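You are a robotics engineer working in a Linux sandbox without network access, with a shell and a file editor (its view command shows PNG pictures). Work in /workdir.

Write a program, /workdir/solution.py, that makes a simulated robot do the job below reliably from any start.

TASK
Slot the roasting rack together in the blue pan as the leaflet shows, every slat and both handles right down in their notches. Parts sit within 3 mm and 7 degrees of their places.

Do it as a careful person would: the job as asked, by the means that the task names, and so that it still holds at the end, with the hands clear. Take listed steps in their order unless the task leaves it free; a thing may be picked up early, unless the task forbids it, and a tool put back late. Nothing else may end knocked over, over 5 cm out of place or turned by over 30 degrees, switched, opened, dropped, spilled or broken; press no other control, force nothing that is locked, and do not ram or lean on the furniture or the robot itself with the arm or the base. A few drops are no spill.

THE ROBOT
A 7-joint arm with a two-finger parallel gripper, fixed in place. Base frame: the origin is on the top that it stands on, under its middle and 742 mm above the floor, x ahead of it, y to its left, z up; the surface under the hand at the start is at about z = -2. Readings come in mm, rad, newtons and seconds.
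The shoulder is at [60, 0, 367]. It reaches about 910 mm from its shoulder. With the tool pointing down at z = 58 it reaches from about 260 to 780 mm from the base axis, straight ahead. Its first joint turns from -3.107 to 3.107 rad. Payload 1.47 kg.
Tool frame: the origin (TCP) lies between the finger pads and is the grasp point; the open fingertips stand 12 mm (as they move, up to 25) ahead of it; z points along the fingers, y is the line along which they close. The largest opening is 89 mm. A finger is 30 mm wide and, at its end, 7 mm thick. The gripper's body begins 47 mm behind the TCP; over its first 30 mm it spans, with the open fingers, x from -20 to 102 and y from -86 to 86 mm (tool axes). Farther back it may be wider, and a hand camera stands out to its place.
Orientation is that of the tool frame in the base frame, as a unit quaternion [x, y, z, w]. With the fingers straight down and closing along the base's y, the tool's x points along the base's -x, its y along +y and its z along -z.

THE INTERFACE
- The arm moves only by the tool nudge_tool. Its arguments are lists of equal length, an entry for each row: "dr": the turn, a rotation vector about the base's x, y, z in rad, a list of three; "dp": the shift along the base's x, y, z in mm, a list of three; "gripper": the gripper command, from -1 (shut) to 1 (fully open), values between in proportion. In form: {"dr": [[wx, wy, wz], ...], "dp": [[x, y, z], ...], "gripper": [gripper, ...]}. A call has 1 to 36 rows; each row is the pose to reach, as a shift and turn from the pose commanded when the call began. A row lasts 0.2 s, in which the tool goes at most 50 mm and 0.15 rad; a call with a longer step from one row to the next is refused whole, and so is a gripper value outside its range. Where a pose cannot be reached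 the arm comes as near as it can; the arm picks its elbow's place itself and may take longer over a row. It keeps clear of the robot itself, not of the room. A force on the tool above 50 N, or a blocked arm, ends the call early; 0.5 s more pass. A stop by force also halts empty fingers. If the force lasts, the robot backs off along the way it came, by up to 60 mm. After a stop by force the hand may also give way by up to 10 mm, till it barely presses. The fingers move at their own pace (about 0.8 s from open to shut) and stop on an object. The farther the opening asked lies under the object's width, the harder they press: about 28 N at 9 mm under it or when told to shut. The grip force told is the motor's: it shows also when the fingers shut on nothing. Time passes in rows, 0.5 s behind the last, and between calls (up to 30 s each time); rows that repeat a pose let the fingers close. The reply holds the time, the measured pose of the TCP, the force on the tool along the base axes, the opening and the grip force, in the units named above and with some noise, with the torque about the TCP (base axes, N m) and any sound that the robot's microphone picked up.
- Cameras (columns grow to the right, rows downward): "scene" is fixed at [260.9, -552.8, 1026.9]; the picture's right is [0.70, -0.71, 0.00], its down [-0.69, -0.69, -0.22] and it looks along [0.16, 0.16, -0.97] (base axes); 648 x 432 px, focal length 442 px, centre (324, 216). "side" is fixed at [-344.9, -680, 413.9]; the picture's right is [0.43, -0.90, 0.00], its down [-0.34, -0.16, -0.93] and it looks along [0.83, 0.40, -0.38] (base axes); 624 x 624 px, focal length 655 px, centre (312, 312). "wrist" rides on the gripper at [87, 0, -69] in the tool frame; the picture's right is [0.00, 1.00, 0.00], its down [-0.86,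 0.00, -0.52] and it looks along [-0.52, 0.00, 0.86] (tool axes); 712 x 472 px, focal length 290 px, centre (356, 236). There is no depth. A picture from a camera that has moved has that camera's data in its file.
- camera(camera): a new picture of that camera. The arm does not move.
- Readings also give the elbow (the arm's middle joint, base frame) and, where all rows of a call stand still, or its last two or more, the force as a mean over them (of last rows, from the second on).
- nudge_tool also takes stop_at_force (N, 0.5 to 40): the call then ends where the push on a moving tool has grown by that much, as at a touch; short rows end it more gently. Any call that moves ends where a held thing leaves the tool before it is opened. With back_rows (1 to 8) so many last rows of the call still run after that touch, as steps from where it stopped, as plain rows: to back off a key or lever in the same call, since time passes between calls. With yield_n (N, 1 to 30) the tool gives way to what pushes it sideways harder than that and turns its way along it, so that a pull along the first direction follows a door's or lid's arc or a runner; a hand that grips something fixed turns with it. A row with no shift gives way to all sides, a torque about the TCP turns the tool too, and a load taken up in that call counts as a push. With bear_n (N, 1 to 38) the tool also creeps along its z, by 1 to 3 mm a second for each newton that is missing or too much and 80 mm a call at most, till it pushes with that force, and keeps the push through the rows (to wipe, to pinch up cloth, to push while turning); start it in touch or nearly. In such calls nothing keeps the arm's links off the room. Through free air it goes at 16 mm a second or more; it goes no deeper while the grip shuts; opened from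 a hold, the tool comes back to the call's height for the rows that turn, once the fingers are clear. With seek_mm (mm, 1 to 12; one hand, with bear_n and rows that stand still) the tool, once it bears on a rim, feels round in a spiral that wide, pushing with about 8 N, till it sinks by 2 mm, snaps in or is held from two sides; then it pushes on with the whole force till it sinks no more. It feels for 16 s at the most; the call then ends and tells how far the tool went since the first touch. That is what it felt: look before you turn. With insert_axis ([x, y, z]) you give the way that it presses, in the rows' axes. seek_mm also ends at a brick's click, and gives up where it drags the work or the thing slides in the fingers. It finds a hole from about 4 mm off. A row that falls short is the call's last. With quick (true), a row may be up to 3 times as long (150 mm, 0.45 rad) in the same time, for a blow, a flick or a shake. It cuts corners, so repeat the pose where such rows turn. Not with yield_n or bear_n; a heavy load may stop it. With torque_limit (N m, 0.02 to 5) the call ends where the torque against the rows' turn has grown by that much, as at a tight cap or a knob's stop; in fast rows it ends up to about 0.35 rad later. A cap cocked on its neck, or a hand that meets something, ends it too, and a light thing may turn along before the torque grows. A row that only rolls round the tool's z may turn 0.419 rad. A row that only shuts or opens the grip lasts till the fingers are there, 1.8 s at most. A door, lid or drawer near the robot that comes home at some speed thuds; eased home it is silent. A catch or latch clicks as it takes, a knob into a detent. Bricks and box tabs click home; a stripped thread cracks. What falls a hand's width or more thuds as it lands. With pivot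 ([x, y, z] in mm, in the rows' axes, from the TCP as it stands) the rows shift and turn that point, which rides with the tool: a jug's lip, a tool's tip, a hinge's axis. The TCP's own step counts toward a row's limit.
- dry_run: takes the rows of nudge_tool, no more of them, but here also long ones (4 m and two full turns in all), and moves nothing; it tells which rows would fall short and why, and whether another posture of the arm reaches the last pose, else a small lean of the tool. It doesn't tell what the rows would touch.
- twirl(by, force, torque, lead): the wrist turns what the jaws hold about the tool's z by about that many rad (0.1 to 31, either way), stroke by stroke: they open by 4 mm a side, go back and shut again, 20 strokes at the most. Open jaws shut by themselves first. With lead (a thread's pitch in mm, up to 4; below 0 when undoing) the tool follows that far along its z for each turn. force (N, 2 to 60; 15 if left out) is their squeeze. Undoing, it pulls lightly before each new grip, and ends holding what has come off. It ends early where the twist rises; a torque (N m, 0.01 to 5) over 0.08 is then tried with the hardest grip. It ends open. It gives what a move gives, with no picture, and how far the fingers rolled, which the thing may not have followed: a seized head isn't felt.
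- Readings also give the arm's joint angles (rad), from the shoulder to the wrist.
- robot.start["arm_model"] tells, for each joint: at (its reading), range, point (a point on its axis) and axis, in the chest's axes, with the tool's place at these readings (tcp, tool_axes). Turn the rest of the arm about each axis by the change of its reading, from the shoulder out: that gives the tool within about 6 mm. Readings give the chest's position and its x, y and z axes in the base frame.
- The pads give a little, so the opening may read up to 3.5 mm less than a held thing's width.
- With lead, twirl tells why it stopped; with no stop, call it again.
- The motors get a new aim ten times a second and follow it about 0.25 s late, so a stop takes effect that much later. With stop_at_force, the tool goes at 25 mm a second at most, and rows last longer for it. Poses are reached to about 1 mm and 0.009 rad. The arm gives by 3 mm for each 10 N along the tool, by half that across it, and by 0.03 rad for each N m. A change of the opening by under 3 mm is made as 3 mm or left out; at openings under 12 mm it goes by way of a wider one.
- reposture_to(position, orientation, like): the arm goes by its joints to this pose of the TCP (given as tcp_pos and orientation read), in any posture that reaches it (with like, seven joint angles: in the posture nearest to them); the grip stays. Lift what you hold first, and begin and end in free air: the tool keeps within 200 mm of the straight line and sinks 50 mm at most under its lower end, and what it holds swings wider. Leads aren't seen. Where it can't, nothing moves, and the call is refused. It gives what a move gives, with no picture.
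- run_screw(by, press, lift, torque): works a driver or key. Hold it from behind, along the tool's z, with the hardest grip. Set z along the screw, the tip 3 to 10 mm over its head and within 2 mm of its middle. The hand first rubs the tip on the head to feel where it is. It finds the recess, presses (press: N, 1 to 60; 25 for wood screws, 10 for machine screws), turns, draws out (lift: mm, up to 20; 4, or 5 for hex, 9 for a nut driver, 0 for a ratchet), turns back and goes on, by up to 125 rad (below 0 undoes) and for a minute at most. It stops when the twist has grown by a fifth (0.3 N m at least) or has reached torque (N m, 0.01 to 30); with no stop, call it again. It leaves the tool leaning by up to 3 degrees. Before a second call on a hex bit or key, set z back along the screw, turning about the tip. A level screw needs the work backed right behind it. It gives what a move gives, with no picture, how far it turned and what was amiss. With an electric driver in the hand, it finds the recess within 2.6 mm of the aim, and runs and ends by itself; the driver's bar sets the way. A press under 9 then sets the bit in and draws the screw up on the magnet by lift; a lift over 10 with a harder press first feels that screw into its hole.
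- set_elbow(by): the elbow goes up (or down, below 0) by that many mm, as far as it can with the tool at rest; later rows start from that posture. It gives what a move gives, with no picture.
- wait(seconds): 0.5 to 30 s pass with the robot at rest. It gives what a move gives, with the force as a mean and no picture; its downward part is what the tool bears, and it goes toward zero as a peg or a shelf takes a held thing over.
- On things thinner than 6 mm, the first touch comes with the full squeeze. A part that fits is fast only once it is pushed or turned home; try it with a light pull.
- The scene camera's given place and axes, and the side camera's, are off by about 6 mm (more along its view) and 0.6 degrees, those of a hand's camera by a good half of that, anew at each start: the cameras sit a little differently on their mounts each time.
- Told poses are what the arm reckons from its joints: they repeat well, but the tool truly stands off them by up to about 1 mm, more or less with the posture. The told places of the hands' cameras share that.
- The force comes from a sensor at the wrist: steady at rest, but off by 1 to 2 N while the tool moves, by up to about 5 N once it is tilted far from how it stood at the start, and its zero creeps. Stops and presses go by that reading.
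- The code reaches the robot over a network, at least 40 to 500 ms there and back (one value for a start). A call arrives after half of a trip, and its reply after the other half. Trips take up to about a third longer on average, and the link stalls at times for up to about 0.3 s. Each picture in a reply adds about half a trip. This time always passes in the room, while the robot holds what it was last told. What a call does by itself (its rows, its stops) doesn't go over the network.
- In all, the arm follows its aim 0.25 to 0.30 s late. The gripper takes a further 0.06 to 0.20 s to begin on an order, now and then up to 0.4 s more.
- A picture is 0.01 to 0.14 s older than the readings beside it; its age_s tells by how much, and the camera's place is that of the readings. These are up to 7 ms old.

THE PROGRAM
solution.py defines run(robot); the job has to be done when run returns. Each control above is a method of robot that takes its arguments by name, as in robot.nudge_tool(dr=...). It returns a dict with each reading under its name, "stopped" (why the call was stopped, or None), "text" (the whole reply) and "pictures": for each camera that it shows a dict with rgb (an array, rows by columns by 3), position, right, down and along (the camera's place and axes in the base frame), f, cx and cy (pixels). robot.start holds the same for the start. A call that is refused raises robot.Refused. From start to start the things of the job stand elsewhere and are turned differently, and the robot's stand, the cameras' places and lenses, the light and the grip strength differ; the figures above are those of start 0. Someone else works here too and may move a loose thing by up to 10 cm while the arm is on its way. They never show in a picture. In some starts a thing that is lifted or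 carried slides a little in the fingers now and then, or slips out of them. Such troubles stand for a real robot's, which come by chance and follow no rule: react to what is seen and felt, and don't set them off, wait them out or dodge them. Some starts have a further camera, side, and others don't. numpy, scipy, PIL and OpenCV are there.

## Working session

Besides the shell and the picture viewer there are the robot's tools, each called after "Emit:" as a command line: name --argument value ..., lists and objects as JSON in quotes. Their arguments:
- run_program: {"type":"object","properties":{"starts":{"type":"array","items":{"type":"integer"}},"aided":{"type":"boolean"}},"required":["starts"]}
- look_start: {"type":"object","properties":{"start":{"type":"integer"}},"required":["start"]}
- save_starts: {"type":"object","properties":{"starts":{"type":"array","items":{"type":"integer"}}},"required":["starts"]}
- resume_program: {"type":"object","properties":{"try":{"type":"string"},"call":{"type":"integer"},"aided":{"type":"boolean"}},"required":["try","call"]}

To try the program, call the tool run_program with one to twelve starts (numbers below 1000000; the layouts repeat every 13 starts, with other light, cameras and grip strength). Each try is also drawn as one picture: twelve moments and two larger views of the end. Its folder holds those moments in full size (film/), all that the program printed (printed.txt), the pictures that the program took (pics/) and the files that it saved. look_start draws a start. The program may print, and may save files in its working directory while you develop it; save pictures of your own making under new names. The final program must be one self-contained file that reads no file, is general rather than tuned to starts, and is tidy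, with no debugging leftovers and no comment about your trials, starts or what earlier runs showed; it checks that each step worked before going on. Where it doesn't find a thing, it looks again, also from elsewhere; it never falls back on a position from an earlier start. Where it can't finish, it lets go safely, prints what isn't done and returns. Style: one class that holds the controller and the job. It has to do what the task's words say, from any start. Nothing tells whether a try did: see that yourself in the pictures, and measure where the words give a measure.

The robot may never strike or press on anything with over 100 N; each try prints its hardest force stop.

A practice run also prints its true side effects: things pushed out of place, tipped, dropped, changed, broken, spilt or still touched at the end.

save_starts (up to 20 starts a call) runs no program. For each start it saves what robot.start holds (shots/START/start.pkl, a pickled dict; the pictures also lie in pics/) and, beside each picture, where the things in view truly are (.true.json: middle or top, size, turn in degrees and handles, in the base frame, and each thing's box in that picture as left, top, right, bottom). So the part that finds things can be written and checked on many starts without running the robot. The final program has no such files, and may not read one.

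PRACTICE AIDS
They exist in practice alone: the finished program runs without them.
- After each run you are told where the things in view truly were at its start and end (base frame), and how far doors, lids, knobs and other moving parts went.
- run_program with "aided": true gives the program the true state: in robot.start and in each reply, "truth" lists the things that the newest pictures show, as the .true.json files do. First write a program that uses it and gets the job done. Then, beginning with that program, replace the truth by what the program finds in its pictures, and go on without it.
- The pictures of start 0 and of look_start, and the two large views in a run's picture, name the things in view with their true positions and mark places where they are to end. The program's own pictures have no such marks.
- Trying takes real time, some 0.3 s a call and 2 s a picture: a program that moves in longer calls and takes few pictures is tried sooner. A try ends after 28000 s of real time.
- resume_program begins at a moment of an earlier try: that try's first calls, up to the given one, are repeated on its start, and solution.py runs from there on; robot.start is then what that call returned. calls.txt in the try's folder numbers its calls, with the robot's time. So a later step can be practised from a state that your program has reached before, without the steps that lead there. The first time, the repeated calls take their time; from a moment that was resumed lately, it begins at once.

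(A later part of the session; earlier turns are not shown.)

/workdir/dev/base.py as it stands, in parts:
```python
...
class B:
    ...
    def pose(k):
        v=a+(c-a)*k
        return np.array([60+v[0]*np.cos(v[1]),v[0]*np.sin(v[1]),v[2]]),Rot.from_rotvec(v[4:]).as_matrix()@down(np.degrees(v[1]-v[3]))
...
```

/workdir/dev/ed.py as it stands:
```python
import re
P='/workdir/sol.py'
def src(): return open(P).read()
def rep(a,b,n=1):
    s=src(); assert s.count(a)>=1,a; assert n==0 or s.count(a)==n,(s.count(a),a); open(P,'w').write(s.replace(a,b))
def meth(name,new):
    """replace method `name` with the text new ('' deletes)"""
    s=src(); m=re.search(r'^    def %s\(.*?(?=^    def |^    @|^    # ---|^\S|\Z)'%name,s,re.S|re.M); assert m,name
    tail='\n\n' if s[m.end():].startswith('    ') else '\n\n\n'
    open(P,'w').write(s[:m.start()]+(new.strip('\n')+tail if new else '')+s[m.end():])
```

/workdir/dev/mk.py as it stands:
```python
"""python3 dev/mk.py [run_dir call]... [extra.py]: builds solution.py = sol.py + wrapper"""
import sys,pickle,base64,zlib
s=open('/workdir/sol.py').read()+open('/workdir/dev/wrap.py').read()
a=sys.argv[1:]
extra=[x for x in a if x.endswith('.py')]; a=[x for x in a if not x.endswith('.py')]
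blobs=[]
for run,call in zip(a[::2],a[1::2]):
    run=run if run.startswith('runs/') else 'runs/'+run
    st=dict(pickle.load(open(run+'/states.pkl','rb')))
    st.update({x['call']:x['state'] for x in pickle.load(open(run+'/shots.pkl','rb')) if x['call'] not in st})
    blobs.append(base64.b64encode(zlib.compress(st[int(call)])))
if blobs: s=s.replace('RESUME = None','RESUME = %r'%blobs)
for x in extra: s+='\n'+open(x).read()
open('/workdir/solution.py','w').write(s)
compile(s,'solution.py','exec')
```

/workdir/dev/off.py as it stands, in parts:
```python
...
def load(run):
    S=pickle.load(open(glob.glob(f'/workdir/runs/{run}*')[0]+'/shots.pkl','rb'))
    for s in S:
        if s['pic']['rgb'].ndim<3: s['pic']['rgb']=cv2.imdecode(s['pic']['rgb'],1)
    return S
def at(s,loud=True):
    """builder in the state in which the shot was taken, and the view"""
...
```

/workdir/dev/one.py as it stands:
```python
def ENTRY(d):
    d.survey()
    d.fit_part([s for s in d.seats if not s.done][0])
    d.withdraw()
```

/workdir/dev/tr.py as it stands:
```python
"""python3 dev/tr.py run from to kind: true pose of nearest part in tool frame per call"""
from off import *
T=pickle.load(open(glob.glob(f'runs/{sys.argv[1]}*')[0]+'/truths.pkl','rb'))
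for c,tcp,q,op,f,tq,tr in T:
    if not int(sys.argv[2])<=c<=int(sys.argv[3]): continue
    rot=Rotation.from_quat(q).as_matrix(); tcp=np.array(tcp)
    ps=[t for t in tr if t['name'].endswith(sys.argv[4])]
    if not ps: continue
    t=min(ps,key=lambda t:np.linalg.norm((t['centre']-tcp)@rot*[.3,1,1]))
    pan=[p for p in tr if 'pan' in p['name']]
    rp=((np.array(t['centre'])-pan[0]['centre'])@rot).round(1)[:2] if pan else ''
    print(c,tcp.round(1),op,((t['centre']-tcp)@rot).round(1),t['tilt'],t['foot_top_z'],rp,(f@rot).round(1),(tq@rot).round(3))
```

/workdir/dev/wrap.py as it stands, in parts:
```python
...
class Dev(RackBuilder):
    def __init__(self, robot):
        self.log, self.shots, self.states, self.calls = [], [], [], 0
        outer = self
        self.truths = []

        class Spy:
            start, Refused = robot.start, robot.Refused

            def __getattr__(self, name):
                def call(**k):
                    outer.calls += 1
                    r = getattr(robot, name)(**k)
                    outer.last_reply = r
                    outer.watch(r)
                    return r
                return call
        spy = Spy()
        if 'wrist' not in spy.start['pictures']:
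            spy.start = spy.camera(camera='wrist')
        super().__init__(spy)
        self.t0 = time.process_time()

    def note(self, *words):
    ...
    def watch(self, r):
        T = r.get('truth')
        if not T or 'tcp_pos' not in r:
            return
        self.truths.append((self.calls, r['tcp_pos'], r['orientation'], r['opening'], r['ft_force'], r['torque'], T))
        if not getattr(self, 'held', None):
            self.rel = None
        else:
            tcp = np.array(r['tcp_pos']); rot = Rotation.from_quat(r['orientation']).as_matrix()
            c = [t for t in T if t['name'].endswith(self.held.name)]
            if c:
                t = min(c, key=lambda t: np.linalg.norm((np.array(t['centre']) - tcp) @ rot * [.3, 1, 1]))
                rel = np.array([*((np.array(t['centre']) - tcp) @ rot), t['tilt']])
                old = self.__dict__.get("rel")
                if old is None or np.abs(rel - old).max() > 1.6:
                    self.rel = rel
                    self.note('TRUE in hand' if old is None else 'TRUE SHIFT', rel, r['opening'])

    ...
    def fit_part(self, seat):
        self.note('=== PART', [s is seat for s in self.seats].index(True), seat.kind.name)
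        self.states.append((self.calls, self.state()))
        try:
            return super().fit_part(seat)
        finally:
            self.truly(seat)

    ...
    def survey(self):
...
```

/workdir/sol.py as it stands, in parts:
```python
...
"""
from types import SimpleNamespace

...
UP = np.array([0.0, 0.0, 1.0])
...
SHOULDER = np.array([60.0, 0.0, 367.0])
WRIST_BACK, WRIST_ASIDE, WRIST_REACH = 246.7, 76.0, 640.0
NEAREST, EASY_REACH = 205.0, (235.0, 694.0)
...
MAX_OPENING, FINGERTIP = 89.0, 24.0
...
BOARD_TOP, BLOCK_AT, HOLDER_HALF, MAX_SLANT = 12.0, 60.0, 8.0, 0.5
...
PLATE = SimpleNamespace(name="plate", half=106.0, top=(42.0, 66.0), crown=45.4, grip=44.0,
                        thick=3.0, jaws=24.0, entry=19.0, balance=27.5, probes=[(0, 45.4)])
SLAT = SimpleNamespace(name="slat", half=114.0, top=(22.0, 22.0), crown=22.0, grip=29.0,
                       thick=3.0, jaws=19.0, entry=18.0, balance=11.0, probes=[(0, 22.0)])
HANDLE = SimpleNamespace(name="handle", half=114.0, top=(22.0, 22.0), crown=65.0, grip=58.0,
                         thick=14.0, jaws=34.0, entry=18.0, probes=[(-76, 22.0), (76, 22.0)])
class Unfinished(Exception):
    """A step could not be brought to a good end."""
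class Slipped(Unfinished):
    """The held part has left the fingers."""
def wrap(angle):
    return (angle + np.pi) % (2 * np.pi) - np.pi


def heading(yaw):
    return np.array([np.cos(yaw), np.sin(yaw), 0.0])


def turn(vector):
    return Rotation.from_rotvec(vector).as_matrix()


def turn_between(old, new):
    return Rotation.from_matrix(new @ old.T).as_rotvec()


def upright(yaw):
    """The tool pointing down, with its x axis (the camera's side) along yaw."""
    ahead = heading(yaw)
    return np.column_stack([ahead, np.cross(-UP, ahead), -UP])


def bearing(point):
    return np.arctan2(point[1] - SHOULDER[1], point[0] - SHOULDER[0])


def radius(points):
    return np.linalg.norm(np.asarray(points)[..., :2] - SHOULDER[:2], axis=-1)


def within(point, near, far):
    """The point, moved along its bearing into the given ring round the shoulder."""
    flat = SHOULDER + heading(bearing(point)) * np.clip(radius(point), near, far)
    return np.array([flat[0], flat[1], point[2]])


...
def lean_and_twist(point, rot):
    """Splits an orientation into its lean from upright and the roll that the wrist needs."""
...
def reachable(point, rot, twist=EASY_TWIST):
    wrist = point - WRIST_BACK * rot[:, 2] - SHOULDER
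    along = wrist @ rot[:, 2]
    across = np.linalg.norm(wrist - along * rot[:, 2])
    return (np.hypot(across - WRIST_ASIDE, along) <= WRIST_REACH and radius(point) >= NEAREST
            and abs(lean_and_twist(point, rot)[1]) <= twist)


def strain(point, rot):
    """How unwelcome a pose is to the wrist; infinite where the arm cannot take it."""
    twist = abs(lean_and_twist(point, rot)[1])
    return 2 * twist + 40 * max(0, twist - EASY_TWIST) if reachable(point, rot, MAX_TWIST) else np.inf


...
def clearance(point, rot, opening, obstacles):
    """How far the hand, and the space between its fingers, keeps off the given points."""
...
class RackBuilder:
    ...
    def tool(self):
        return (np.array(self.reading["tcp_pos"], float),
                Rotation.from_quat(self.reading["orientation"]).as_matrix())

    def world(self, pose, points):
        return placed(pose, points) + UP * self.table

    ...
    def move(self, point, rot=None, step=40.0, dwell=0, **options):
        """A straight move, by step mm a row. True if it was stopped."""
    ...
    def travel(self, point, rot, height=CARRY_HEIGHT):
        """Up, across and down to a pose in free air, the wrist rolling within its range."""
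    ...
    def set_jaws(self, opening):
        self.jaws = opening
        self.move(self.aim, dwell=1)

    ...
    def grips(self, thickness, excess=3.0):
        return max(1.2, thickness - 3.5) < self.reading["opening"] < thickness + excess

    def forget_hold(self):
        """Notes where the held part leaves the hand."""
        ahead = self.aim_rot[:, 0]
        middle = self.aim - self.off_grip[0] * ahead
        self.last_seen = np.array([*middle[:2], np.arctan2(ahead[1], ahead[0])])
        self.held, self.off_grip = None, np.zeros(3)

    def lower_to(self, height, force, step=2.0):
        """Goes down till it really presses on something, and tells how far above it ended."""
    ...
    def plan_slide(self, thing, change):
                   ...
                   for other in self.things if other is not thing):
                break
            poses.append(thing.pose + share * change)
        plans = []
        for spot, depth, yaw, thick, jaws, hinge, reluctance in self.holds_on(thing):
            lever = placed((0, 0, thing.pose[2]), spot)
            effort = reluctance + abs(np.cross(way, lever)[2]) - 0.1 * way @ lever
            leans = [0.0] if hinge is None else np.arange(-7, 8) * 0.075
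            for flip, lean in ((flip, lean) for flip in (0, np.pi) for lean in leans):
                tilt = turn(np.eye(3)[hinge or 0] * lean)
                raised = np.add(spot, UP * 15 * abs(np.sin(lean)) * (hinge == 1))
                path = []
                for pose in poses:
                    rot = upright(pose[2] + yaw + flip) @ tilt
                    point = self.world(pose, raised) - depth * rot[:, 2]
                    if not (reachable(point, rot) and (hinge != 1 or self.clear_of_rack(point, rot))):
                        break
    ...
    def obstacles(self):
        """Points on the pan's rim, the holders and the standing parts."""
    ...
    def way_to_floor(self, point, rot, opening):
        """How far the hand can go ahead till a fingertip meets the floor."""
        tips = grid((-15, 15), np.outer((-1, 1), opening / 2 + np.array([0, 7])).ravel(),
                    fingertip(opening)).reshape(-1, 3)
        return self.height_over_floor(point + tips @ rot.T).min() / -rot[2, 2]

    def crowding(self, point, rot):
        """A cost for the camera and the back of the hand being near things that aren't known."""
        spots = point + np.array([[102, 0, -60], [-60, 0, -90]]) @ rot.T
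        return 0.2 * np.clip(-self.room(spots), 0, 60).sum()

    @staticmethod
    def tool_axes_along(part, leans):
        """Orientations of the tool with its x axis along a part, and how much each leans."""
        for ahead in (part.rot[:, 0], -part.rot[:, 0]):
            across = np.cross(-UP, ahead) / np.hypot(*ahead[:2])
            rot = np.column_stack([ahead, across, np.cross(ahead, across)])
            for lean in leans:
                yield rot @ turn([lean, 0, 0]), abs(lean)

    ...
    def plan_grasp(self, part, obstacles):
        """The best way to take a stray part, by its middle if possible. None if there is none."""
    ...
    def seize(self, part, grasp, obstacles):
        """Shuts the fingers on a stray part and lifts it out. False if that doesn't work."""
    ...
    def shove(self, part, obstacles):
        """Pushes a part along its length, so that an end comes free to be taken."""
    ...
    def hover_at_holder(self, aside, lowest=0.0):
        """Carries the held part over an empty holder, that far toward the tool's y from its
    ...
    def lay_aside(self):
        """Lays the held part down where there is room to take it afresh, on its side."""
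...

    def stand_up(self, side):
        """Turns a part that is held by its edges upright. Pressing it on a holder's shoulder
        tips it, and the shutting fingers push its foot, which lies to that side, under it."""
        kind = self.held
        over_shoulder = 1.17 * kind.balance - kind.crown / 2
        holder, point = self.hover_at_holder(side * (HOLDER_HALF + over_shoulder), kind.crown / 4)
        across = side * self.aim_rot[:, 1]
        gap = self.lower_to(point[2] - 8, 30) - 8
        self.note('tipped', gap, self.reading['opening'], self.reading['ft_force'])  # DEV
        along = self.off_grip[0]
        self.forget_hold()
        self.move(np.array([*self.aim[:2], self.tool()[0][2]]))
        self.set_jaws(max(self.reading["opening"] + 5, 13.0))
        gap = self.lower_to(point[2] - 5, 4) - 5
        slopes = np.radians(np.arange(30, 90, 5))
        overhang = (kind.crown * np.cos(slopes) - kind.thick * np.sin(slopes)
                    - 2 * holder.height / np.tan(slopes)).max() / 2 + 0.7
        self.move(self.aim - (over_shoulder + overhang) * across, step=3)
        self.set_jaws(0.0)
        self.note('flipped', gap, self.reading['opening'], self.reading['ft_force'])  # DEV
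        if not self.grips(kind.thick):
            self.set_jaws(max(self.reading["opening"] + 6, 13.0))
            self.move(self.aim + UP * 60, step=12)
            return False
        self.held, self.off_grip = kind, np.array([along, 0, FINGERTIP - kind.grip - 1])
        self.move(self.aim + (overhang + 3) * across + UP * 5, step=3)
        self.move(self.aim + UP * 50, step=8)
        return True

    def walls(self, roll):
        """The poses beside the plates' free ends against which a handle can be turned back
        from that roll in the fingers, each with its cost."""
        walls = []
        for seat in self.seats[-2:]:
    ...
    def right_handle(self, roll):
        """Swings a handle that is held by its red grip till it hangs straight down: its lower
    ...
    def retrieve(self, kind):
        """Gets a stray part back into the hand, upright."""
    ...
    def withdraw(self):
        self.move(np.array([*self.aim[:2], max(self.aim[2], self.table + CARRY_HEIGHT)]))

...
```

```bash
cd /workdir && sed -i "s/spy.start = spy.camera(camera='wrist')/spy.start = {**spy.start, **spy.camera(camera='wrist')}/" dev/wrap.py && cat > dev/smoke.py <<'E'
"""kinematic smoke test of the recovery code"""
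from off import *
class Kin:
    Refused=RuntimeError
    def __init__(s,r): s.r=dict(r); s.width=3; s.n=0
    def nudge_tool(s,dp,dr,gripper,**k):
        s.n+=1; r=s.r=dict(s.r)
        assert np.linalg.norm(np.diff([[0,0,0]]+dp,axis=0),axis=1).max()<=50
        r['tcp_pos']=r['tcp_pos']+np.array(dp[-1]); R=Rotation.from_rotvec(dr[-1])*Rotation.from_quat(r['orientation']); r['orientation']=R.as_quat()
        r['joint angles']=[0]*6+[lean_and_twist(r['tcp_pos'],R.as_matrix())[1]]
        r['opening']=max(s.width,(gripper[-1]+1)*44.5); r['stopped']=None; return r
def setup(run):
    S=[s for s in load(run) if s['tag']=='fit_part'][1]
    b,_=at(S,len(sys.argv)>1); b.slat_board.block_height, b.plate_board.block_height = 8.0, 12.0
    b.room = lambda p: np.full(p.shape[:-1], 50.0); b.robot=Kin(S['last']); b.aim,b.aim_rot=b.tool(); return b
def lying(b,k,board,y,z,roll,x=0):
    return SimpleNamespace(kind=k,origin=b.world(board.pose,[x,y,z]),rot=turn(UP*board.pose[2])@turn([np.radians(roll),0,0]))
if __name__=='__main__':
    b=setup('010_start10'); y=[s.y for s in b.slat_board.slots if not s.kind][0]; s=np.sign(y); o=b.obstacles()
    for yy,z,roll in ((y+s*11,21.5,90*s),(y-s*3,21.5,90*s),(y-s*11,13.5,57*s),(y+s*19,13.5,55*s),(y+s*2,26,-125*s)):
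        p=lying(b,SLAT,b.slat_board,yy,z,roll); g=b.plan_grasp(p,o); print('slat',g and (g.cost,g.along,g.jaws,g.roll))
        if g is None: t=time.time(); b.shove(p,o); print(time.time()-t)
        else:
            b.robot.width=min(22,g.jaws-4); print(b.seize(p,g,o)); b.robot.width=3; print(b.stand_up(np.sign(g.roll))); b.lay_aside()
    b=setup('010_start9'); o=b.obstacles()
    for yy,z,roll in ((25,25.5,75),(50,25.5,90),(5,25.5,-90),(34,13,-38)):
        p=lying(b,PLATE,b.plate_board,yy,z,roll); g=b.plan_grasp(p,o); print('plate',g and (g.cost,g.along,g.jaws,g.roll))
        if g is None: b.shove(p,o)
        else: b.robot.width=min(44,g.jaws-4); print(b.seize(p,g,o)); b.robot.width=3; print(b.stand_up(np.sign(g.roll)))
    b=setup('010_start18'); o=b.obstacles()
    for roll in (98,-98):
        p=lying(b,HANDLE,b.plate_board,-20,26,roll); g=b.plan_grasp(p,o); print('handle',g and (g.cost,g.along,g.jaws,g.roll))
        b.robot.width=14; print(b.seize(p,g,o)); b.right_handle(g.roll); b.forget_hold()
E
python3 dev/smoke.py 1 | cut -c1-170 | grep -v " arc \| down \| shut \|tipped\|flipped"
```

```text
slat (np.float64(11.513677824067631), np.float64(-0.0), np.float64(29.999999999999996), np.float64(-1.5707963267948963))
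    seize [ 347.947 -155.35    39.772] [ 0. -0.  0.] 30.0 -0.0 -90.0 7.0 11.51
True
    holder slat board [ 354.687 -148.139   36.454] 7.18
True
    holder slat board [ 352.044 -150.967   36.324] 5.59
slat NoneTraceback (most recent call last):
  File "/workdir/dev/smoke.py", line 22, in <module>
    if g is None: t=time.time(); b.shove(p,o); print(time.time()-t)
                                 ~~~~~~~^^^^^
  File "/workdir/sol.py", line 1447, in shove
    raise Unfinished("the fingers cannot get at a fallen %s" % part.kind.name)
sol.Unfinished: the fingers cannot get at a fallen slat
```

```bash
cd /workdir && cat > dev/x.py <<'E'
def ENTRY(d):
    d.survey()
    for b in (0.0,-0.5,-1.0,-1.5):
      for tw in (0,2.6):
        out=[]
        for r in (140,160,180,200,230,260):
            p=SHOULDER*[1,1,0]+heading(b)*r+UP*40; rot=upright(b-tw)
            rows=[(d.aim+UP*100,upright(bearing(d.aim))),(within(p+UP*200,350,400),upright(b-tw/2)),(within(p+UP*200,350,400),rot),(p+UP*100,rot),(p,rot)]
            t=d.robot.dry_run(dp=[(q-d.aim).tolist() for q,_ in rows],dr=[turn_between(d.aim_rot,q).tolist() for _,q in rows],gripper=[-1]*5)['text']
            d.note('dry',b,tw,r,t[:130].replace('\n',' '))
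    d.fit_part([s for s in d.seats if not s.done][0])
    d.withdraw()
E
python3 dev/mk.py 010_start18 292 010_start10 114 010_start9 95 010_start14 180 dev/x.py
```

```text
(no output)
```

Emit:
resume_program --try "010_start10" --call 114 --aided true

```text
start 10: the program ran to its end; ended at 359 s after 134 calls; force stops 1, the hardest at 73 N; side effects: none; picture: runs/013_start10/film.png
truly, at the start (base frame, mm): blue roasting pan middle [598.0, 47.0, 18.0], turned 135.0 degrees; notched plate middle [796.0, 293.0, 45.0], turned 143.0 degrees; notched plate middle [826.0, 333.0, 45.0], turned 143.0 degrees; red lifting handle middle [735.0, 213.0, 44.0], turned 143.0 degrees; steel slat middle [287.0, -218.0, 23.0], turned 136.0 degrees; steel slat middle [308.0, -196.0, 23.0], turned 136.0 degrees; steel slat middle [330.0, -173.0, 23.0], turned 136.0 degrees; steel slat middle [351.0, -151.0, 23.0], turned 136.0 degrees; steel slat middle [372.0, -128.0, 23.0], turned 136.0 degrees; steel slat middle [394.0, -106.0, 23.0], turned 136.0 degrees; steel slat middle [415.0, -83.0, 23.0], turned 136.0 degrees; red lifting handle middle [765.0, 253.0, 44.0], turned 143.0 degrees; rack leaflet middle [357.0, 310.0, 132.0], turned 35.0 degrees; slat board middle [351.0, -151.0, 10.0], turned 46.0 degrees
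truly, at the end (base frame, mm): blue roasting pan middle [538.0, -12.0, 18.0], turned 136.0 degrees; notched plate middle [469.0, 54.0, 37.0], turned -134.0 degrees; notched plate middle [607.0, -78.0, 37.0], turned -134.0 degrees; red lifting handle middle [625.0, 167.0, 44.0], turned 142.0 degrees; steel slat middle [204.0, -311.0, 23.0], turned 137.0 degrees; steel slat middle [224.0, -288.0, 23.0], turned 137.0 degrees; steel slat middle [245.0, -265.0, 23.0], turned 137.0 degrees; steel slat middle [267.0, -242.0, 23.0], turned 137.0 degrees; steel slat middle [288.0, -220.0, 23.0], turned 137.0 degrees; steel slat middle [309.0, -197.0, 23.0], turned 137.0 degrees; steel slat middle [538.0, -12.0, 39.0], turned 136.0 degrees; red lifting handle middle [661.0, 208.0, 44.0], turned 142.0 degrees; plate board middle [674.0, 227.0, 12.0], turned 52.0 degrees; rack leaflet middle [357.0, 310.0, 132.0], turned 35.0 degrees; slat board middle [266.0, -243.0, 10.0], turned 47.0 degrees
calls 134 clock 358.7 cpu 14 | !! room
```

```bash
cd /workdir && r=$(ls runs | tail -1); W=110 dev/lg $r | grep dry | grep -v -i "all .* reach\|every row" | head -30; dev/lg $r | grep -v dry
```

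```text
2 dry 0 0 140 would fall short: row 4, 5 (row 4: joint 4 at its end (1 is at the shoulder); short by 32 mm and
3 dry 0 0 160 would fall short: row 4, 5 (row 4: joint 4 at its end (1 is at the shoulder); short by 16 mm and
4 dry 0 0 180 would fall short: row 4 (row 4: the arm would meet the robot's body; short by 12 mm and 0 rad; a
8 dry 0 2.60 140 would fall short: row 4, 5 (row 4: the arm would meet the robot's body; short by 64 mm and 0 
9 dry 0 2.60 160 would fall short: row 4, 5 (row 4: joint 4, 7 at its end (1 is at the shoulder); short by 34 
10 dry 0 2.60 180 would fall short: row 4, 5 (row 4: joint 4, 7 at its end (1 is at the shoulder); short by 14
14 dry -0.50 0 140 would fall short: row 4, 5 (row 4: joint 4 at its end (1 is at the shoulder); short by 32 m
15 dry -0.50 0 160 would fall short: row 4, 5 (row 4: joint 4 at its end (1 is at the shoulder); short by 16 m
16 dry -0.50 0 180 would fall short: row 4 (row 4: the arm would meet the robot's body; short by 12 mm and 0 r
20 dry -0.50 2.60 140 would fall short: row 4, 5 (row 4: joint 4, 7 at its end (1 is at the shoulder); short b
21 dry -0.50 2.60 160 would fall short: row 4, 5 (row 4: joint 4, 7 at its end (1 is at the shoulder); short b
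22 dry -0.50 2.60 180 would fall short: row 4, 5 (row 4: joint 4, 7 at its end (1 is at the shoulder); short b
26 dry -1 0 140 would fall short: row 4, 5 (row 4: joint 4 at its end (1 is at the shoulder); short by 32 mm a
27 dry -1 0 160 would fall short: row 4, 5 (row 4: joint 4 at its end (1 is at the shoulder); short by 16 mm a
28 dry -1 0 180 would fall short: row 4 (row 4: the arm would meet the robot's body; short by 12 mm and 0 rad;
32 dry -1 2.60 140 would fall short: row 4, 5 (row 4: the arm would meet the robot's body; short by 73 mm and 
33 dry -1 2.60 160 would fall short: row 4, 5 (row 4: the arm would meet the robot's body; short by 44 mm and 
34 dry -1 2.60 180 would fall short: row 4, 5 (row 4: joint 4, 7 at its end (1 is at the shoulder); short by 1
38 dry -1.50 0 140 would fall short: row 4, 5 (row 4: the arm would meet the robot's body; short by 66 mm and 
39 dry -1.50 0 160 would fall short: row 4, 5 (row 4: the arm would meet the robot's body; short by 43 mm and 
40 dry -1.50 0 180 would fall short: row 4, 5 (row 4: the arm would meet the robot's body; short by 25 mm and 
41 dry -1.50 0 200 would fall short: row 4 (row 4: the arm would meet the robot's body; short by 10 mm and 0 r
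44 dry -1.50 2.60 140 would fall short: row 4, 5 (row 4: the arm would meet the robot's body; short by 70 mm a
45 dry -1.50 2.60 160 would fall short: row 4, 5 (row 4: the arm would meet the robot's body; short by 43 mm a
46 dry -1.50 2.60 180 would fall short: row 4, 5 (row 4: the arm would meet the robot's body; short by 25 mm a
47 dry -1.50 2.60 200 would fall short: row 4 (row 4: the arm would meet the robot's body; short by 11 mm and 
49 === PART 2 slat
49 --- SEARCH slat
57 located [6870 6869 6869 6598 6596 6594] [87 87 87 94 94 93]
57 located [6870 6595] [87 94]
57 TRUE part err [1.48 -0.38 1.54] yaw -0.04 tilt 86.9 90 z 2.64
57 !! room
57 === REARRANGE
59 slide slat board [219.9 -291.2 40.9] [202.4 -311.3 40.9] [[0 0 0] -0.32] 3
63 hold 2.90 [-0.10 0 -0.20]
65 slid 3.30 [4.70 5.60 7.10] [0.35 0.13 -0.14] [0.91 -1.32 -0.60]
66 relaxed [-0.40 -1.20 -0.40] [2.21 -0.82 0]
72 slide plate board [641.2 189.6 79.9] [660 209.4 79.9] [[0 0 0] 0.99] 14
76 hold 13.6 [-0.20 -0.40 0.10]
78 slid 13.6 [-5.90 -5.60 5.80] [-0.03 0 -0.03] [2.44 -1.38 -0.70]
79 relaxed [0.20 1.40 -0.30] [1.84 -2.28 -0.60]
85 slide pan [601.8 54.8 43.9] [621.2 75.3 43.9] [[0 0 0] 0.87] 4
89 hold 2.90 [-0.10 0.20 -0.20]
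91 slid 2.90 [-4.80 -5.30 2.90] [0.03 0.10 0.08] [1.28 -1.63 0.50]
92 relaxed [1.50 3 -0.10] [1.08 -1.83 0.50]
96 --- SEARCH slat
104 located [6821 6821 6820 6504 6504 6503] [94 94 95 86 86 86]
104 located [6821 6504] [94 86]
104 TRUE part err [1.20 -0.16 1.47] yaw -0.05 tilt 94.2 90 z 2.57
104 seize [376.7 -130.8 24.3] [-0.12 -0.13 0] 29.9 0 94.2 2.82 14
107 down [0.14 -0.25 -0.58] [0 -0.20 0.40]
108 shut 22 [-0.10 -0.20 1.10]
110 holder slat board [337.4 -167.5 36.4] 44.3
112 TRUE SHIFT [-0.17 0.39 12.3 0] 2.90
113 tipped -0.35 2.90 [-5.90 3.20 21.3]
118 flipped 0.45 3.30 [2 1.60 0.60]
121 TRUE SHIFT [-0.35 -0.84 16.4 0] 2.90
126 first gap -1.80
132 pressed -0.50
133 TRUE seat [0.81 -0.82 0.10] 0 pan [-0.01 1.15]
```

```bash
cd /workdir && python3 dev/tr.py 013_start10 107 122 slat | cut -c1-170; grep -n -i "force\b.*N\|stopped" runs/013_start10/calls.txt | tail -8 | cut -c1-260
```

```text
107 [ 377.  -130.8   24.9] 29.7 [-1.4  0.1 23.9] 90 [0.0, 3.0] [-38.3 196.7] [ 0.1  0.1 -0.4] [0.027 0.029 0.   ]
108 [ 377.  -130.7   25.2] 22.0 [-0.6 -0.5 24.2] 90 [0.0, 3.0] [-37.6 196. ] [ 0.1  0.2 -1.1] [ 0.062 -0.153  0.02 ]
109 [ 377.4 -130.5   37. ] 22.0 [-0.7 -0.1 24. ] 90 [12.0, 15.0] [-37.6 196. ] [-0.2  0.6  1.3] [0.084 0.031 0.01 ]
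110 [ 376.5 -130.9   86.5] 22.0 [-0.4 -1.  23.5] 90 [61.0, 64.0] [-37.3 196.1] [0.3 0.4 1.5] [ 0.072 -0.04   0.01 ]
111 [ 338.3 -167.8   86.7] 22.0 [-0.1 -0.2 23.7] 90 [61.0, 65.0] [  41.4 -250.6] [ 0.  -0.4  1.3] [-0.063 -0.01   0.01 ]
112 [ 338.6 -167.2   36.3] 2.9 [-0.2  0.4 12.3] 0 [13.0, 35.0] [  42.9 -248.6] [-0.1 -0.1  1.3] [-0.036  0.005  0.01 ]
113 [ 338.9 -167.6   36.1] 2.9 [ 0.3  0.5 12.1] 0 [13.0, 35.0] [  42.8 -248.6] [  6.5  -1.6 -21.3] [-0.028  0.133  0.05 ]
114 [ 339.  -167.7   36.9] 2.9 [ 0.5  0.5 11.9] 0 [14.0, 36.0] [  42.8 -248.6] [ 0.1 -0.2  1.1] [-0.034 -0.023  0.01 ]
115 [ 338.9 -167.6   36.9] 12.8 [ 0.3  0.5 14.9] 0 [11.0, 33.0] [  42.8 -248.6] [ 0.1 -0.2 -0. ] [-0.034 -0.037 -0.   ]
116 [ 339.  -167.6   36.9] 12.8 [ 0.4  0.4 14.9] 0 [11.0, 33.0] [  42.8 -248.6] [ 0.  -0.3 -0. ] [-0.056 -0.017 -0.   ]
117 [ 336.8 -169.    36.9] 12.8 [-0.3  2.9 14.9] 0 [11.0, 33.0] [  42.8 -248.6] [ 0.4 -0.5  0.1] [-0.069 -0.046  0.01 ]
118 [ 337.9 -168.5   36.9] 3.3 [ 0.3  0.4 13.9] 0 [12.0, 34.0] [  41.8 -250.2] [-0.4  2.5 -0.6] [-0.145  0.255  0.191]
119 [ 339.  -166.5   41.5] 2.9 [-0.4  1.  14.5] 0 [16.0, 38.0] [  42.8 -247.2] [-0.2 -0.1  1.4] [-0.023  0.034  0.   ]
120 [ 339.3 -166.8   91.7] 2.9 [-0.7  0.3 13.7] 0 [67.0, 89.0] [  42.2 -247.8] [ 0.1 -0.1  1. ] [-0.013 -0.015 -0.   ]
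121 [574.8 -47.8 100.4] 2.9 [-0.4 -0.8 16.4] 0 [73.0, 95.0] [50.7  0.3] [-0.1  0.3  1.8] [ 0.07   0.016 -0.   ]
```

```bash
cd /workdir && head -5 runs/013_start10/calls.txt | cut -c1-200; wc -l runs/013_start10/calls.txt; ls runs/013_start10; python3 - <<'E'
import pickle,numpy as np,glob
for d in ['runs/013_start10']+sorted(glob.glob('runs/010*')):
    T=pickle.load(open(d+'/truths.pkl','rb'))
    print(d,[(t[0],np.round(t[4]).tolist()) for t in T if np.linalg.norm(t[4])>18])
E
sed -n 222,230p runs/013_start10/calls.txt | cut -c1-200
```

```text
1 2.0 s nudge_tool
2 2.1 s camera
3 2.3 s camera
4 5.3 s nudge_tool
5 8.7 s reposture_to
248 runs/013_start10/calls.txt
calls.txt
film
film.png
log.txt
pics
printed.txt
shots.pkl
solution.py
states.pkl
truths.pkl
runs/013_start10 [(113, [-6.0, 3.0, 21.0])]
runs/010_start10 []
runs/010_start11 []
runs/010_start12 []
runs/010_start13 []
runs/010_start14 [(326, [-0.0, 17.0, 10.0])]
runs/010_start15 []
runs/010_start17 []
runs/010_start18 []
runs/010_start21 []
runs/010_start6 []
runs/010_start7 []
runs/010_start9 []
222 307.8 s nudge_tool
223 309.4 s nudge_tool
224 312.2 s nudge_tool
225 318.5 s nudge_tool
226 324.8 s nudge_tool
227 326.3 s nudge_tool
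228 327.1 s nudge_tool
229 328.4 s nudge_tool
230 329.5 s nudge_tool
```

```bash
cd /workdir && python3 - <<'E'
s=open('/workdir/dev/wrap.py').read()
s=s.replace("""        T = r.get('truth')
        if not T or""","""        if r.get('stopped') and 'as asked' not in r['stopped']:
            self.note('STOP', r['stopped'][:110])
        T = r.get('truth')
        if not T or""")
open('/workdir/dev/wrap.py','w').write(s)
E
cat > dev/x.py <<'E'
def ENTRY(d):
    d.survey()
    old=d.lower_to
    def lower(h,f,step=2.0):
        if f!=30: return old(h,f,step)
        d.note('touch',old(h,3)-8)
        for i in range(24):
            d.move(d.aim-UP*0.7,dwell=1)
            d.note('press',d.tool()[0][2]-h-8,d.reading['opening'],np.array(d.reading['ft_force'])@d.aim_rot)
            if d.reading['ft_force'][2]>32 or d.reading['opening']<5: break
        return 0
    d.lower_to=lower
    d.retrieve(SLAT)
E
python3 dev/mk.py 013_start10 96 dev/x.py
```

```text
(no output)
```

Emit:
resume_program --try "013_start10" --call 210 --aided true

```text
start 10: the program ran to its end; ended at 276 s after 0 calls; force stops 0; side effects: none; picture: runs/014_start10/film.png
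truly, at the start (base frame, mm): blue roasting pan middle [598.0, 47.0, 18.0], turned 135.0 degrees; notched plate middle [796.0, 293.0, 45.0], turned 143.0 degrees; notched plate middle [826.0, 333.0, 45.0], turned 143.0 degrees; red lifting handle middle [735.0, 213.0, 44.0], turned 143.0 degrees; steel slat middle [287.0, -218.0, 23.0], turned 136.0 degrees; steel slat middle [308.0, -196.0, 23.0], turned 136.0 degrees; steel slat middle [330.0, -173.0, 23.0], turned 136.0 degrees; steel slat middle [351.0, -151.0, 23.0], turned 136.0 degrees; steel slat middle [372.0, -128.0, 23.0], turned 136.0 degrees; steel slat middle [394.0, -106.0, 23.0], turned 136.0 degrees; steel slat middle [415.0, -83.0, 23.0], turned 136.0 degrees; red lifting handle middle [765.0, 253.0, 44.0], turned 143.0 degrees; rack leaflet middle [357.0, 310.0, 132.0], turned 35.0 degrees; slat board middle [351.0, -151.0, 10.0], turned 46.0 degrees
truly, at the end (base frame, mm): blue roasting pan middle [538.0, -12.0, 18.0], turned 136.0 degrees; notched plate middle [470.0, 54.0, 37.0], turned -134.0 degrees; notched plate middle [606.0, -78.0, 37.0], turned -134.0 degrees; red lifting handle middle [625.0, 167.0, 44.0], turned 142.0 degrees; steel slat middle [204.0, -311.0, 23.0], turned 137.0 degrees; steel slat middle [224.0, -288.0, 23.0], turned 137.0 degrees; steel slat middle [246.0, -265.0, 23.0], turned 137.0 degrees; steel slat middle [267.0, -242.0, 23.0], turned 137.0 degrees; steel slat middle [288.0, -220.0, 23.0], turned 137.0 degrees; steel slat middle [309.0, -197.0, 23.0], turned 137.0 degrees; steel slat middle [376.0, -130.0, 1.0], turned 137.0 degrees; red lifting handle middle [661.0, 208.0, 44.0], turned 142.0 degrees; plate board middle [674.0, 227.0, 12.0], turned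 52.0 degrees; slat board middle [266.0, -243.0, 10.0], turned 47.0 degrees; rack leaflet middle [357.0, 310.0, 132.0], turned 35.0 degrees
Traceback (most recent call last):
  File "solution.py", line 1762, in run
    ENTRY(d)
    ~~~~~^^^
  File "solution.py", line 1786, in ENTRY
    d.retrieve(SLAT)
    ~~~~~~~~~~^^^^^^
  File "solution.py", line 1563, in retrieve
    part = self.search(kind)
  File "solution.py", line 1718, in search
    self.states.append((self.calls, self.state()))
                                    ~~~~~~~~~~^^
  File "solution.py", line 1690, in state
    return pickle.dumps({k: v for k, v in self.__dict__.items() if k not in skip})
           ~~~~~~~~~~~~^^^^^^^^^^^^^^^^^^^^^^^^^^^^^^^^^^^^^^^^^^^^^^^^^^^^^^^^^^^
AttributeError: Can't get local object 'ENTRY.<locals>.lower'

calls 0 clock 276.4 cpu 0 |
```

```bash
cd /workdir && r=$(ls runs | tail -1); dev/lg $r 10
```

```text
(no output)
```

```bash
cd /workdir && sed -i "s/if k not in skip})/if k not in skip and not callable(v)})/" dev/wrap.py && python3 dev/mk.py 013_start10 96 dev/x.py
```

```text
(no output)
```

Emit:
resume_program --try "013_start10" --call 210 --aided true

```text
start 10: the program ran to its end; ended at 346 s after 37 calls; force stops 1, the hardest at 58 N; side effects: rack slat7 is still touched; picture: runs/015_start10/film.png
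truly, at the start (base frame, mm): blue roasting pan middle [598.0, 47.0, 18.0], turned 135.0 degrees; notched plate middle [796.0, 293.0, 45.0], turned 143.0 degrees; notched plate middle [826.0, 333.0, 45.0], turned 143.0 degrees; red lifting handle middle [735.0, 213.0, 44.0], turned 143.0 degrees; steel slat middle [287.0, -218.0, 23.0], turned 136.0 degrees; steel slat middle [308.0, -196.0, 23.0], turned 136.0 degrees; steel slat middle [330.0, -173.0, 23.0], turned 136.0 degrees; steel slat middle [351.0, -151.0, 23.0], turned 136.0 degrees; steel slat middle [372.0, -128.0, 23.0], turned 136.0 degrees; steel slat middle [394.0, -106.0, 23.0], turned 136.0 degrees; steel slat middle [415.0, -83.0, 23.0], turned 136.0 degrees; red lifting handle middle [765.0, 253.0, 44.0], turned 143.0 degrees; rack leaflet middle [357.0, 310.0, 132.0], turned 35.0 degrees; slat board middle [351.0, -151.0, 10.0], turned 46.0 degrees
truly, at the end (base frame, mm): blue roasting pan middle [538.0, -12.0, 18.0], turned 136.0 degrees; notched plate middle [470.0, 54.0, 37.0], turned -134.0 degrees; notched plate middle [606.0, -78.0, 37.0], turned -134.0 degrees; red lifting handle middle [625.0, 167.0, 44.0], turned 142.0 degrees; steel slat middle [204.0, -311.0, 23.0], turned 137.0 degrees; steel slat middle [224.0, -288.0, 23.0], turned 137.0 degrees; steel slat middle [246.0, -265.0, 23.0], turned 137.0 degrees; steel slat middle [267.0, -242.0, 23.0], turned 137.0 degrees; steel slat middle [288.0, -220.0, 23.0], turned 137.0 degrees; steel slat middle [309.0, -197.0, 23.0], turned 137.0 degrees; steel slat middle [339.0, -166.0, 77.0], turned -43.0 degrees; red lifting handle middle [661.0, 208.0, 44.0], turned 142.0 degrees; slat board middle [266.0, -243.0, 10.0], turned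 47.0 degrees
calls 37 clock 346.1 cpu 6 |
```

```bash
cd /workdir && r=$(ls runs | tail -1); dev/lg $r 10
```

```text
11 down [0.30 -0.23 -0.08] [-0.50 0.20 0.50]
12 shut 22 [-0.50 0.20 0.50]
14 holder slat board [337.4 -167.5 36.4] 44.3
16 touch 8.65
17 press 8.55 22 [0.36 -0.20 -0.30]
18 press 8.55 22 [1.59 -0.78 -5.60]
19 press 8.45 22 [1.50 -0.29 -4.60]
20 press 8.35 22 [1.14 -0.24 -6.90]
21 press 8.25 22 [2.43 -0.61 -9.80]
22 press 8.25 22 [2.37 -0.97 -9.50]
23 press 8.25 22 [3.23 -1.07 -12.6]
24 press 8.15 22 [2.42 -0.33 -14.6]
25 press 8.15 22 [2.42 -0.33 -14.1]
26 TRUE SHIFT [-0.66 0.42 23.1 88] 22
26 press 7.65 22 [2.83 -0.17 -16.7]
27 press 7.65 22 [3.48 -0.50 -17.8]
28 press 7.25 22 [3.63 -0.49 -19.7]
29 TRUE SHIFT [-0.52 0.42 22.6 86] 22
29 press 7.15 22 [3.71 -0.70 -20.1]
30 STOP stopped in row 2: the force on the tool passed its limit at 58 N (the readings are from after the stop); the c
30 TRUE SHIFT [-0.28 0.16 13.5 0] 2.90
30 press 0.05 2.90 [0.21 0.08 1.50]
30 tipped -8 2.90 [-0.10 0.20 -1.50]
35 flipped 0.45 3.30 [2.30 2.50 -0.10]
```

```bash
cd /workdir
cat > dev/p.py <<'E'
from ed import *
rep('''<= WRIST_REACH and radius(point) >= NEAREST
            and abs''','''<= WRIST_REACH and np.hypot(*wrist[:2]) >= NEAREST
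            and abs''')
rep('''    def tool_axes_along(part, leans):
        """Orientations of the tool with its x axis along a part, and how much each leans."""''','''    def tool_axes_along(part, leans, pitches=(0.0,)):
        """Orientations of the tool with its x axis along a part, and how much each is tilted."""''')
rep('''            for lean in leans:
                yield rot @ turn([lean, 0, 0]), abs(lean)''','''            for lean, pitch in product(leans, pitches):
                yield rot @ turn([lean, pitch, 0]), np.hypot(lean, pitch)''')
rep("from types import SimpleNamespace","from itertools import product\nfrom types import SimpleNamespace")
rep("for flip, lean in ((flip, lean) for flip in (0, np.pi) for lean in leans):","for flip, lean in product((0, np.pi), leans):")
meth('shove','''
    def pushes(self, part, way, obstacles):
        """Ways for the shut fingers to push a part that far along: cost, start, end, orientation."""
        ahead = np.sign(way) * part.rot[:, 0] * [1, 1, 0]
        for (rot, tilt), share, aside in product(
                self.tool_axes_along(part, (0, 0.2, -0.2), (0, 0.3, -0.3)), (0.1, 0.5, 0.9), (0, 5, -5)):
            behind = [-np.sign(way) * (part.kind.half + 24), 0, share * part.kind.top[1]]
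            start = part.origin + part.rot @ behind + rot @ [0, aside, 7 - FINGERTIP]
            path = start + np.outer(np.linspace(0, abs(way) + 9, 4), ahead)
            path[:, 2] += max(0, *(1 - self.way_to_floor(point, rot, 0.0) for point in path))
            room = min(clearance(point, rot, 0.0, obstacles) for point in path)
            cost = (40 * tilt + abs(aside) + 8 * abs(share - 0.5) + 30 * max(0, 2 - room)
                    + max(strain(point, rot) for point in path) + self.crowding(start, rot))
            yield cost, path[0], path[-1], rot

    def shove(self, part, obstacles):
        """Pushes a part along its length, so that an end comes free to be taken."""
        plans = []
        for way in (35, -35, 50, -50, 70, -70):
            ahead = part.rot[:, 0] * [1, 1, 0]
            moved = SimpleNamespace(kind=part.kind, origin=part.origin + way * ahead, rot=part.rot)
            grasp = self.plan_grasp(moved, obstacles)
            tip = moved.origin + np.sign(way) * part.kind.half * ahead
            if grasp:
                plans += [(cost + grasp.cost + max(0, -self.room(tip[None])[0]), *push)
                          for cost, *push in self.pushes(part, way, obstacles) if cost < np.inf]
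        if not plans:
            raise Unfinished("the fingers cannot get at a fallen %s" % part.kind.name)
        _, start, end, rot = min(plans, key=lambda plan: plan[0])
        self.note('!! shove', (end - start) @ rot, _)  # DEV
        self.jaws = 0.0
        self.travel(start + UP * 70, rot, height=165.0)
        self.move(start, step=5, stop_at_force=5)
        self.move(self.aim + end - start, step=5, stop_at_force=10)
        self.move(self.aim + 0.05 * (start - end))
        self.move(self.aim - 70 * rot[:, 2], step=15)
''')
meth('lay_aside','''
    def loosen(self, slack):
        self.forget_hold()
        self.set_jaws(max(self.reading["opening"] + slack, 13.0))

    def lay_aside(self):
        """Lays the held part down where there is room to take it afresh, on its side."""
        topple = self.grips(self.held.thick)
        _, point = self.hover_at_holder(-6.0 * topple)
        self.lower_to(point[2], 4)
        self.loosen(6)
        if topple:
            self.move(self.aim + UP * 6 + 16 * self.aim_rot[:, 1], step=4, stop_at_force=10)
        self.move(self.aim + UP * 60, step=12)
''')
meth('stand_up','''
    def stand_up(self, side):
        """Stands a part up that is held by its edges, with its foot to that side. It is laid on
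        a holder, taken again with the fingertips right down, and let tip over the holder's
        shoulder. Then the shutting fingers push its foot under it."""
        kind, along = self.held, self.off_grip[0]
        balanced, beyond = kind.balance - kind.crown / 2, 0.19 * kind.balance
        holder, point = self.hover_at_holder(side * (balanced + HOLDER_HALF + beyond), kind.crown / 4)
        across = side * self.aim_rot[:, 1]
        self.move(self.aim - (beyond + 6) * across)
        self.lower_to(point[2] - 4, 4)
        self.loosen(5)
        floor = point[2] - 4 + self.lower_to(point[2] - 4, 4)
        self.move(np.array([*self.aim[:2], floor + 1.5]))
        self.set_jaws(0.0)
        self.note('regrip', floor - point[2], self.reading['opening'], self.reading['ft_force'])  # DEV
        self.move(np.array([*point[:2], floor + 2.0]), step=3)
        self.loosen(3.5)
        self.move(np.array([*point[:2], floor - 1.0]), step=1.5)
        slopes = np.radians(np.arange(30, 90, 5))
        overhang = (kind.crown * np.cos(slopes) - kind.thick * np.sin(slopes)
                    - 2 * holder.height / np.tan(slopes)).max() / 2 + 0.7
        self.move(self.aim - (balanced + beyond + overhang) * across, step=3)
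        self.set_jaws(0.0)
        self.note('flipped', self.reading['opening'], self.reading['ft_force'])  # DEV
        if self.grips(kind.thick):
            self.held, self.off_grip = kind, np.array([along, 0, FINGERTIP - kind.grip - 1])
            self.move(self.aim + (overhang + 3) * across + UP * 5, step=3)
        else:
            self.loosen(6)
        self.move(self.aim + UP * 55, step=8)
        return self.held is not None
''')
E
python3 dev/p.py; python3 dev/smoke.py 1 | cut -c1-170 | grep -v " arc \| down \| shut \|regrip\|flipped\|^True" | sed 's/np.float64//g'
```

```text
slat ((11.513677824067631), (-0.0), (29.999999999999996), (-1.5707963267948963))
    seize [ 347.947 -155.35    39.772] [ 0. -0.  0.] 30.0 -0.0 -90.0 7.0 11.51
    holder slat board [ 354.837 -147.979   36.454] 7.18
    holder slat board [ 352.044 -150.967   36.324] 6.08
slat None
    !! shove [44.  0.  0.] 90.08
2.084764003753662
slat None
    !! shove [44. -0.  0.] 97.35
1.8910810947418213
slat ((16.142084212206733), (-0.0), (26.56388884149084), (-0.9599310885968814))
    seize [ 354.768 -148.052   36.433] [ 0. -0.  0.] 26.56 -0.0 -55.0 3.36 16.14
    holder slat board [ 354.837 -147.979   36.454] 6.47
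    holder slat board [ 352.044 -150.967   36.324] 6.08
slat ((26.639761388093028), (-0.0), (28.776241773122795), (1.931661564992912))
    seize [ 358.873 -143.66    39.135] [-10.465   9.78    0.   ] 28.78 -0.0 110.68 1.91 26.64
    holder slat board [ 354.837 -147.979   36.454] 39.54
    holder slat board [ 352.044 -150.967   36.324] 15.51
plate None
    !! shove [-59.   0.   0.] 83.45
plate ((19.46598629782838), (0.0), (53.26063083135823), (-1.6507963267948964))
    seize [193.498 640.2    44.046] [-4.53   0.699  0.   ] 53.26 0.0 -94.58 3.0 19.47
    holder pan [264.642 402.041  27.115] 39.08
plate ((21.16583310232789), (0.0), (53.26063083135823), (1.4907963267948965))
    seize [193.559 640.592  44.046] [-4.53   0.699  0.   ] 53.26 0.0 85.42 3.0 21.17
    holder pan [264.642 402.041  27.115] 28.44
plate None
    !! shove [-79.  -0.   0.] 79.22
handle ((31.760104282808157), (-0.0), 22.0, (1.7104226669544431))
    seize [ 558.092 -261.314   28.064] [ 0. -0.  0.] 22.0 -0.0 98.0 1.93 31.76
handle ((29.664793370212678), (0.0), 22.0, (1.7104226669544431))
    seize [ 672.522 -251.263   28.064] [ 0. -0.  0.] 22.0 0.0 98.0 1.93 29.66
```

```bash
cd /workdir && cat > dev/drop.py <<'E'
# practice only: lets parts fall on purpose, to exercise the recovery
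CHANCE = dict(plate=0.45, slat=0.3, handle=0.6)
FAR = 0.15
_pick = Dev.pick
def _dropping_pick(self, kind):
    _pick(self, kind)
    rng = np.random.default_rng([int(abs(x) * 10) for x in self.robot.start['tcp_pos']] + [sum(s.done for s in self.seats), SEED])
    if rng.random() > CHANCE[kind.name]:
        return
    toward = (self.pan.pose - self.aim) * [1, 1, 0]
    far = rng.random() < FAR
    p = self.aim + self.aim_rot @ (rng.normal(size=3) * [4, 4, 0]) + (toward * rng.uniform(0.05, 1.1) if far else -UP * rng.uniform(0, 45))
    self.move(p, self.aim_rot @ turn(rng.normal(size=3) * [0.06, 0.02, 0.02]))
    self.note('!! DROP', kind.name, 'far' if far else '')
    self.set_jaws(kind.jaws + 8)
    self.forget_hold()
    self.move(self.aim + UP * 60)
    raise Slipped('dropped')
Dev.pick = _dropping_pick
SEED = 0
E
python3 dev/mk.py dev/drop.py
```

```text
(no output)
```

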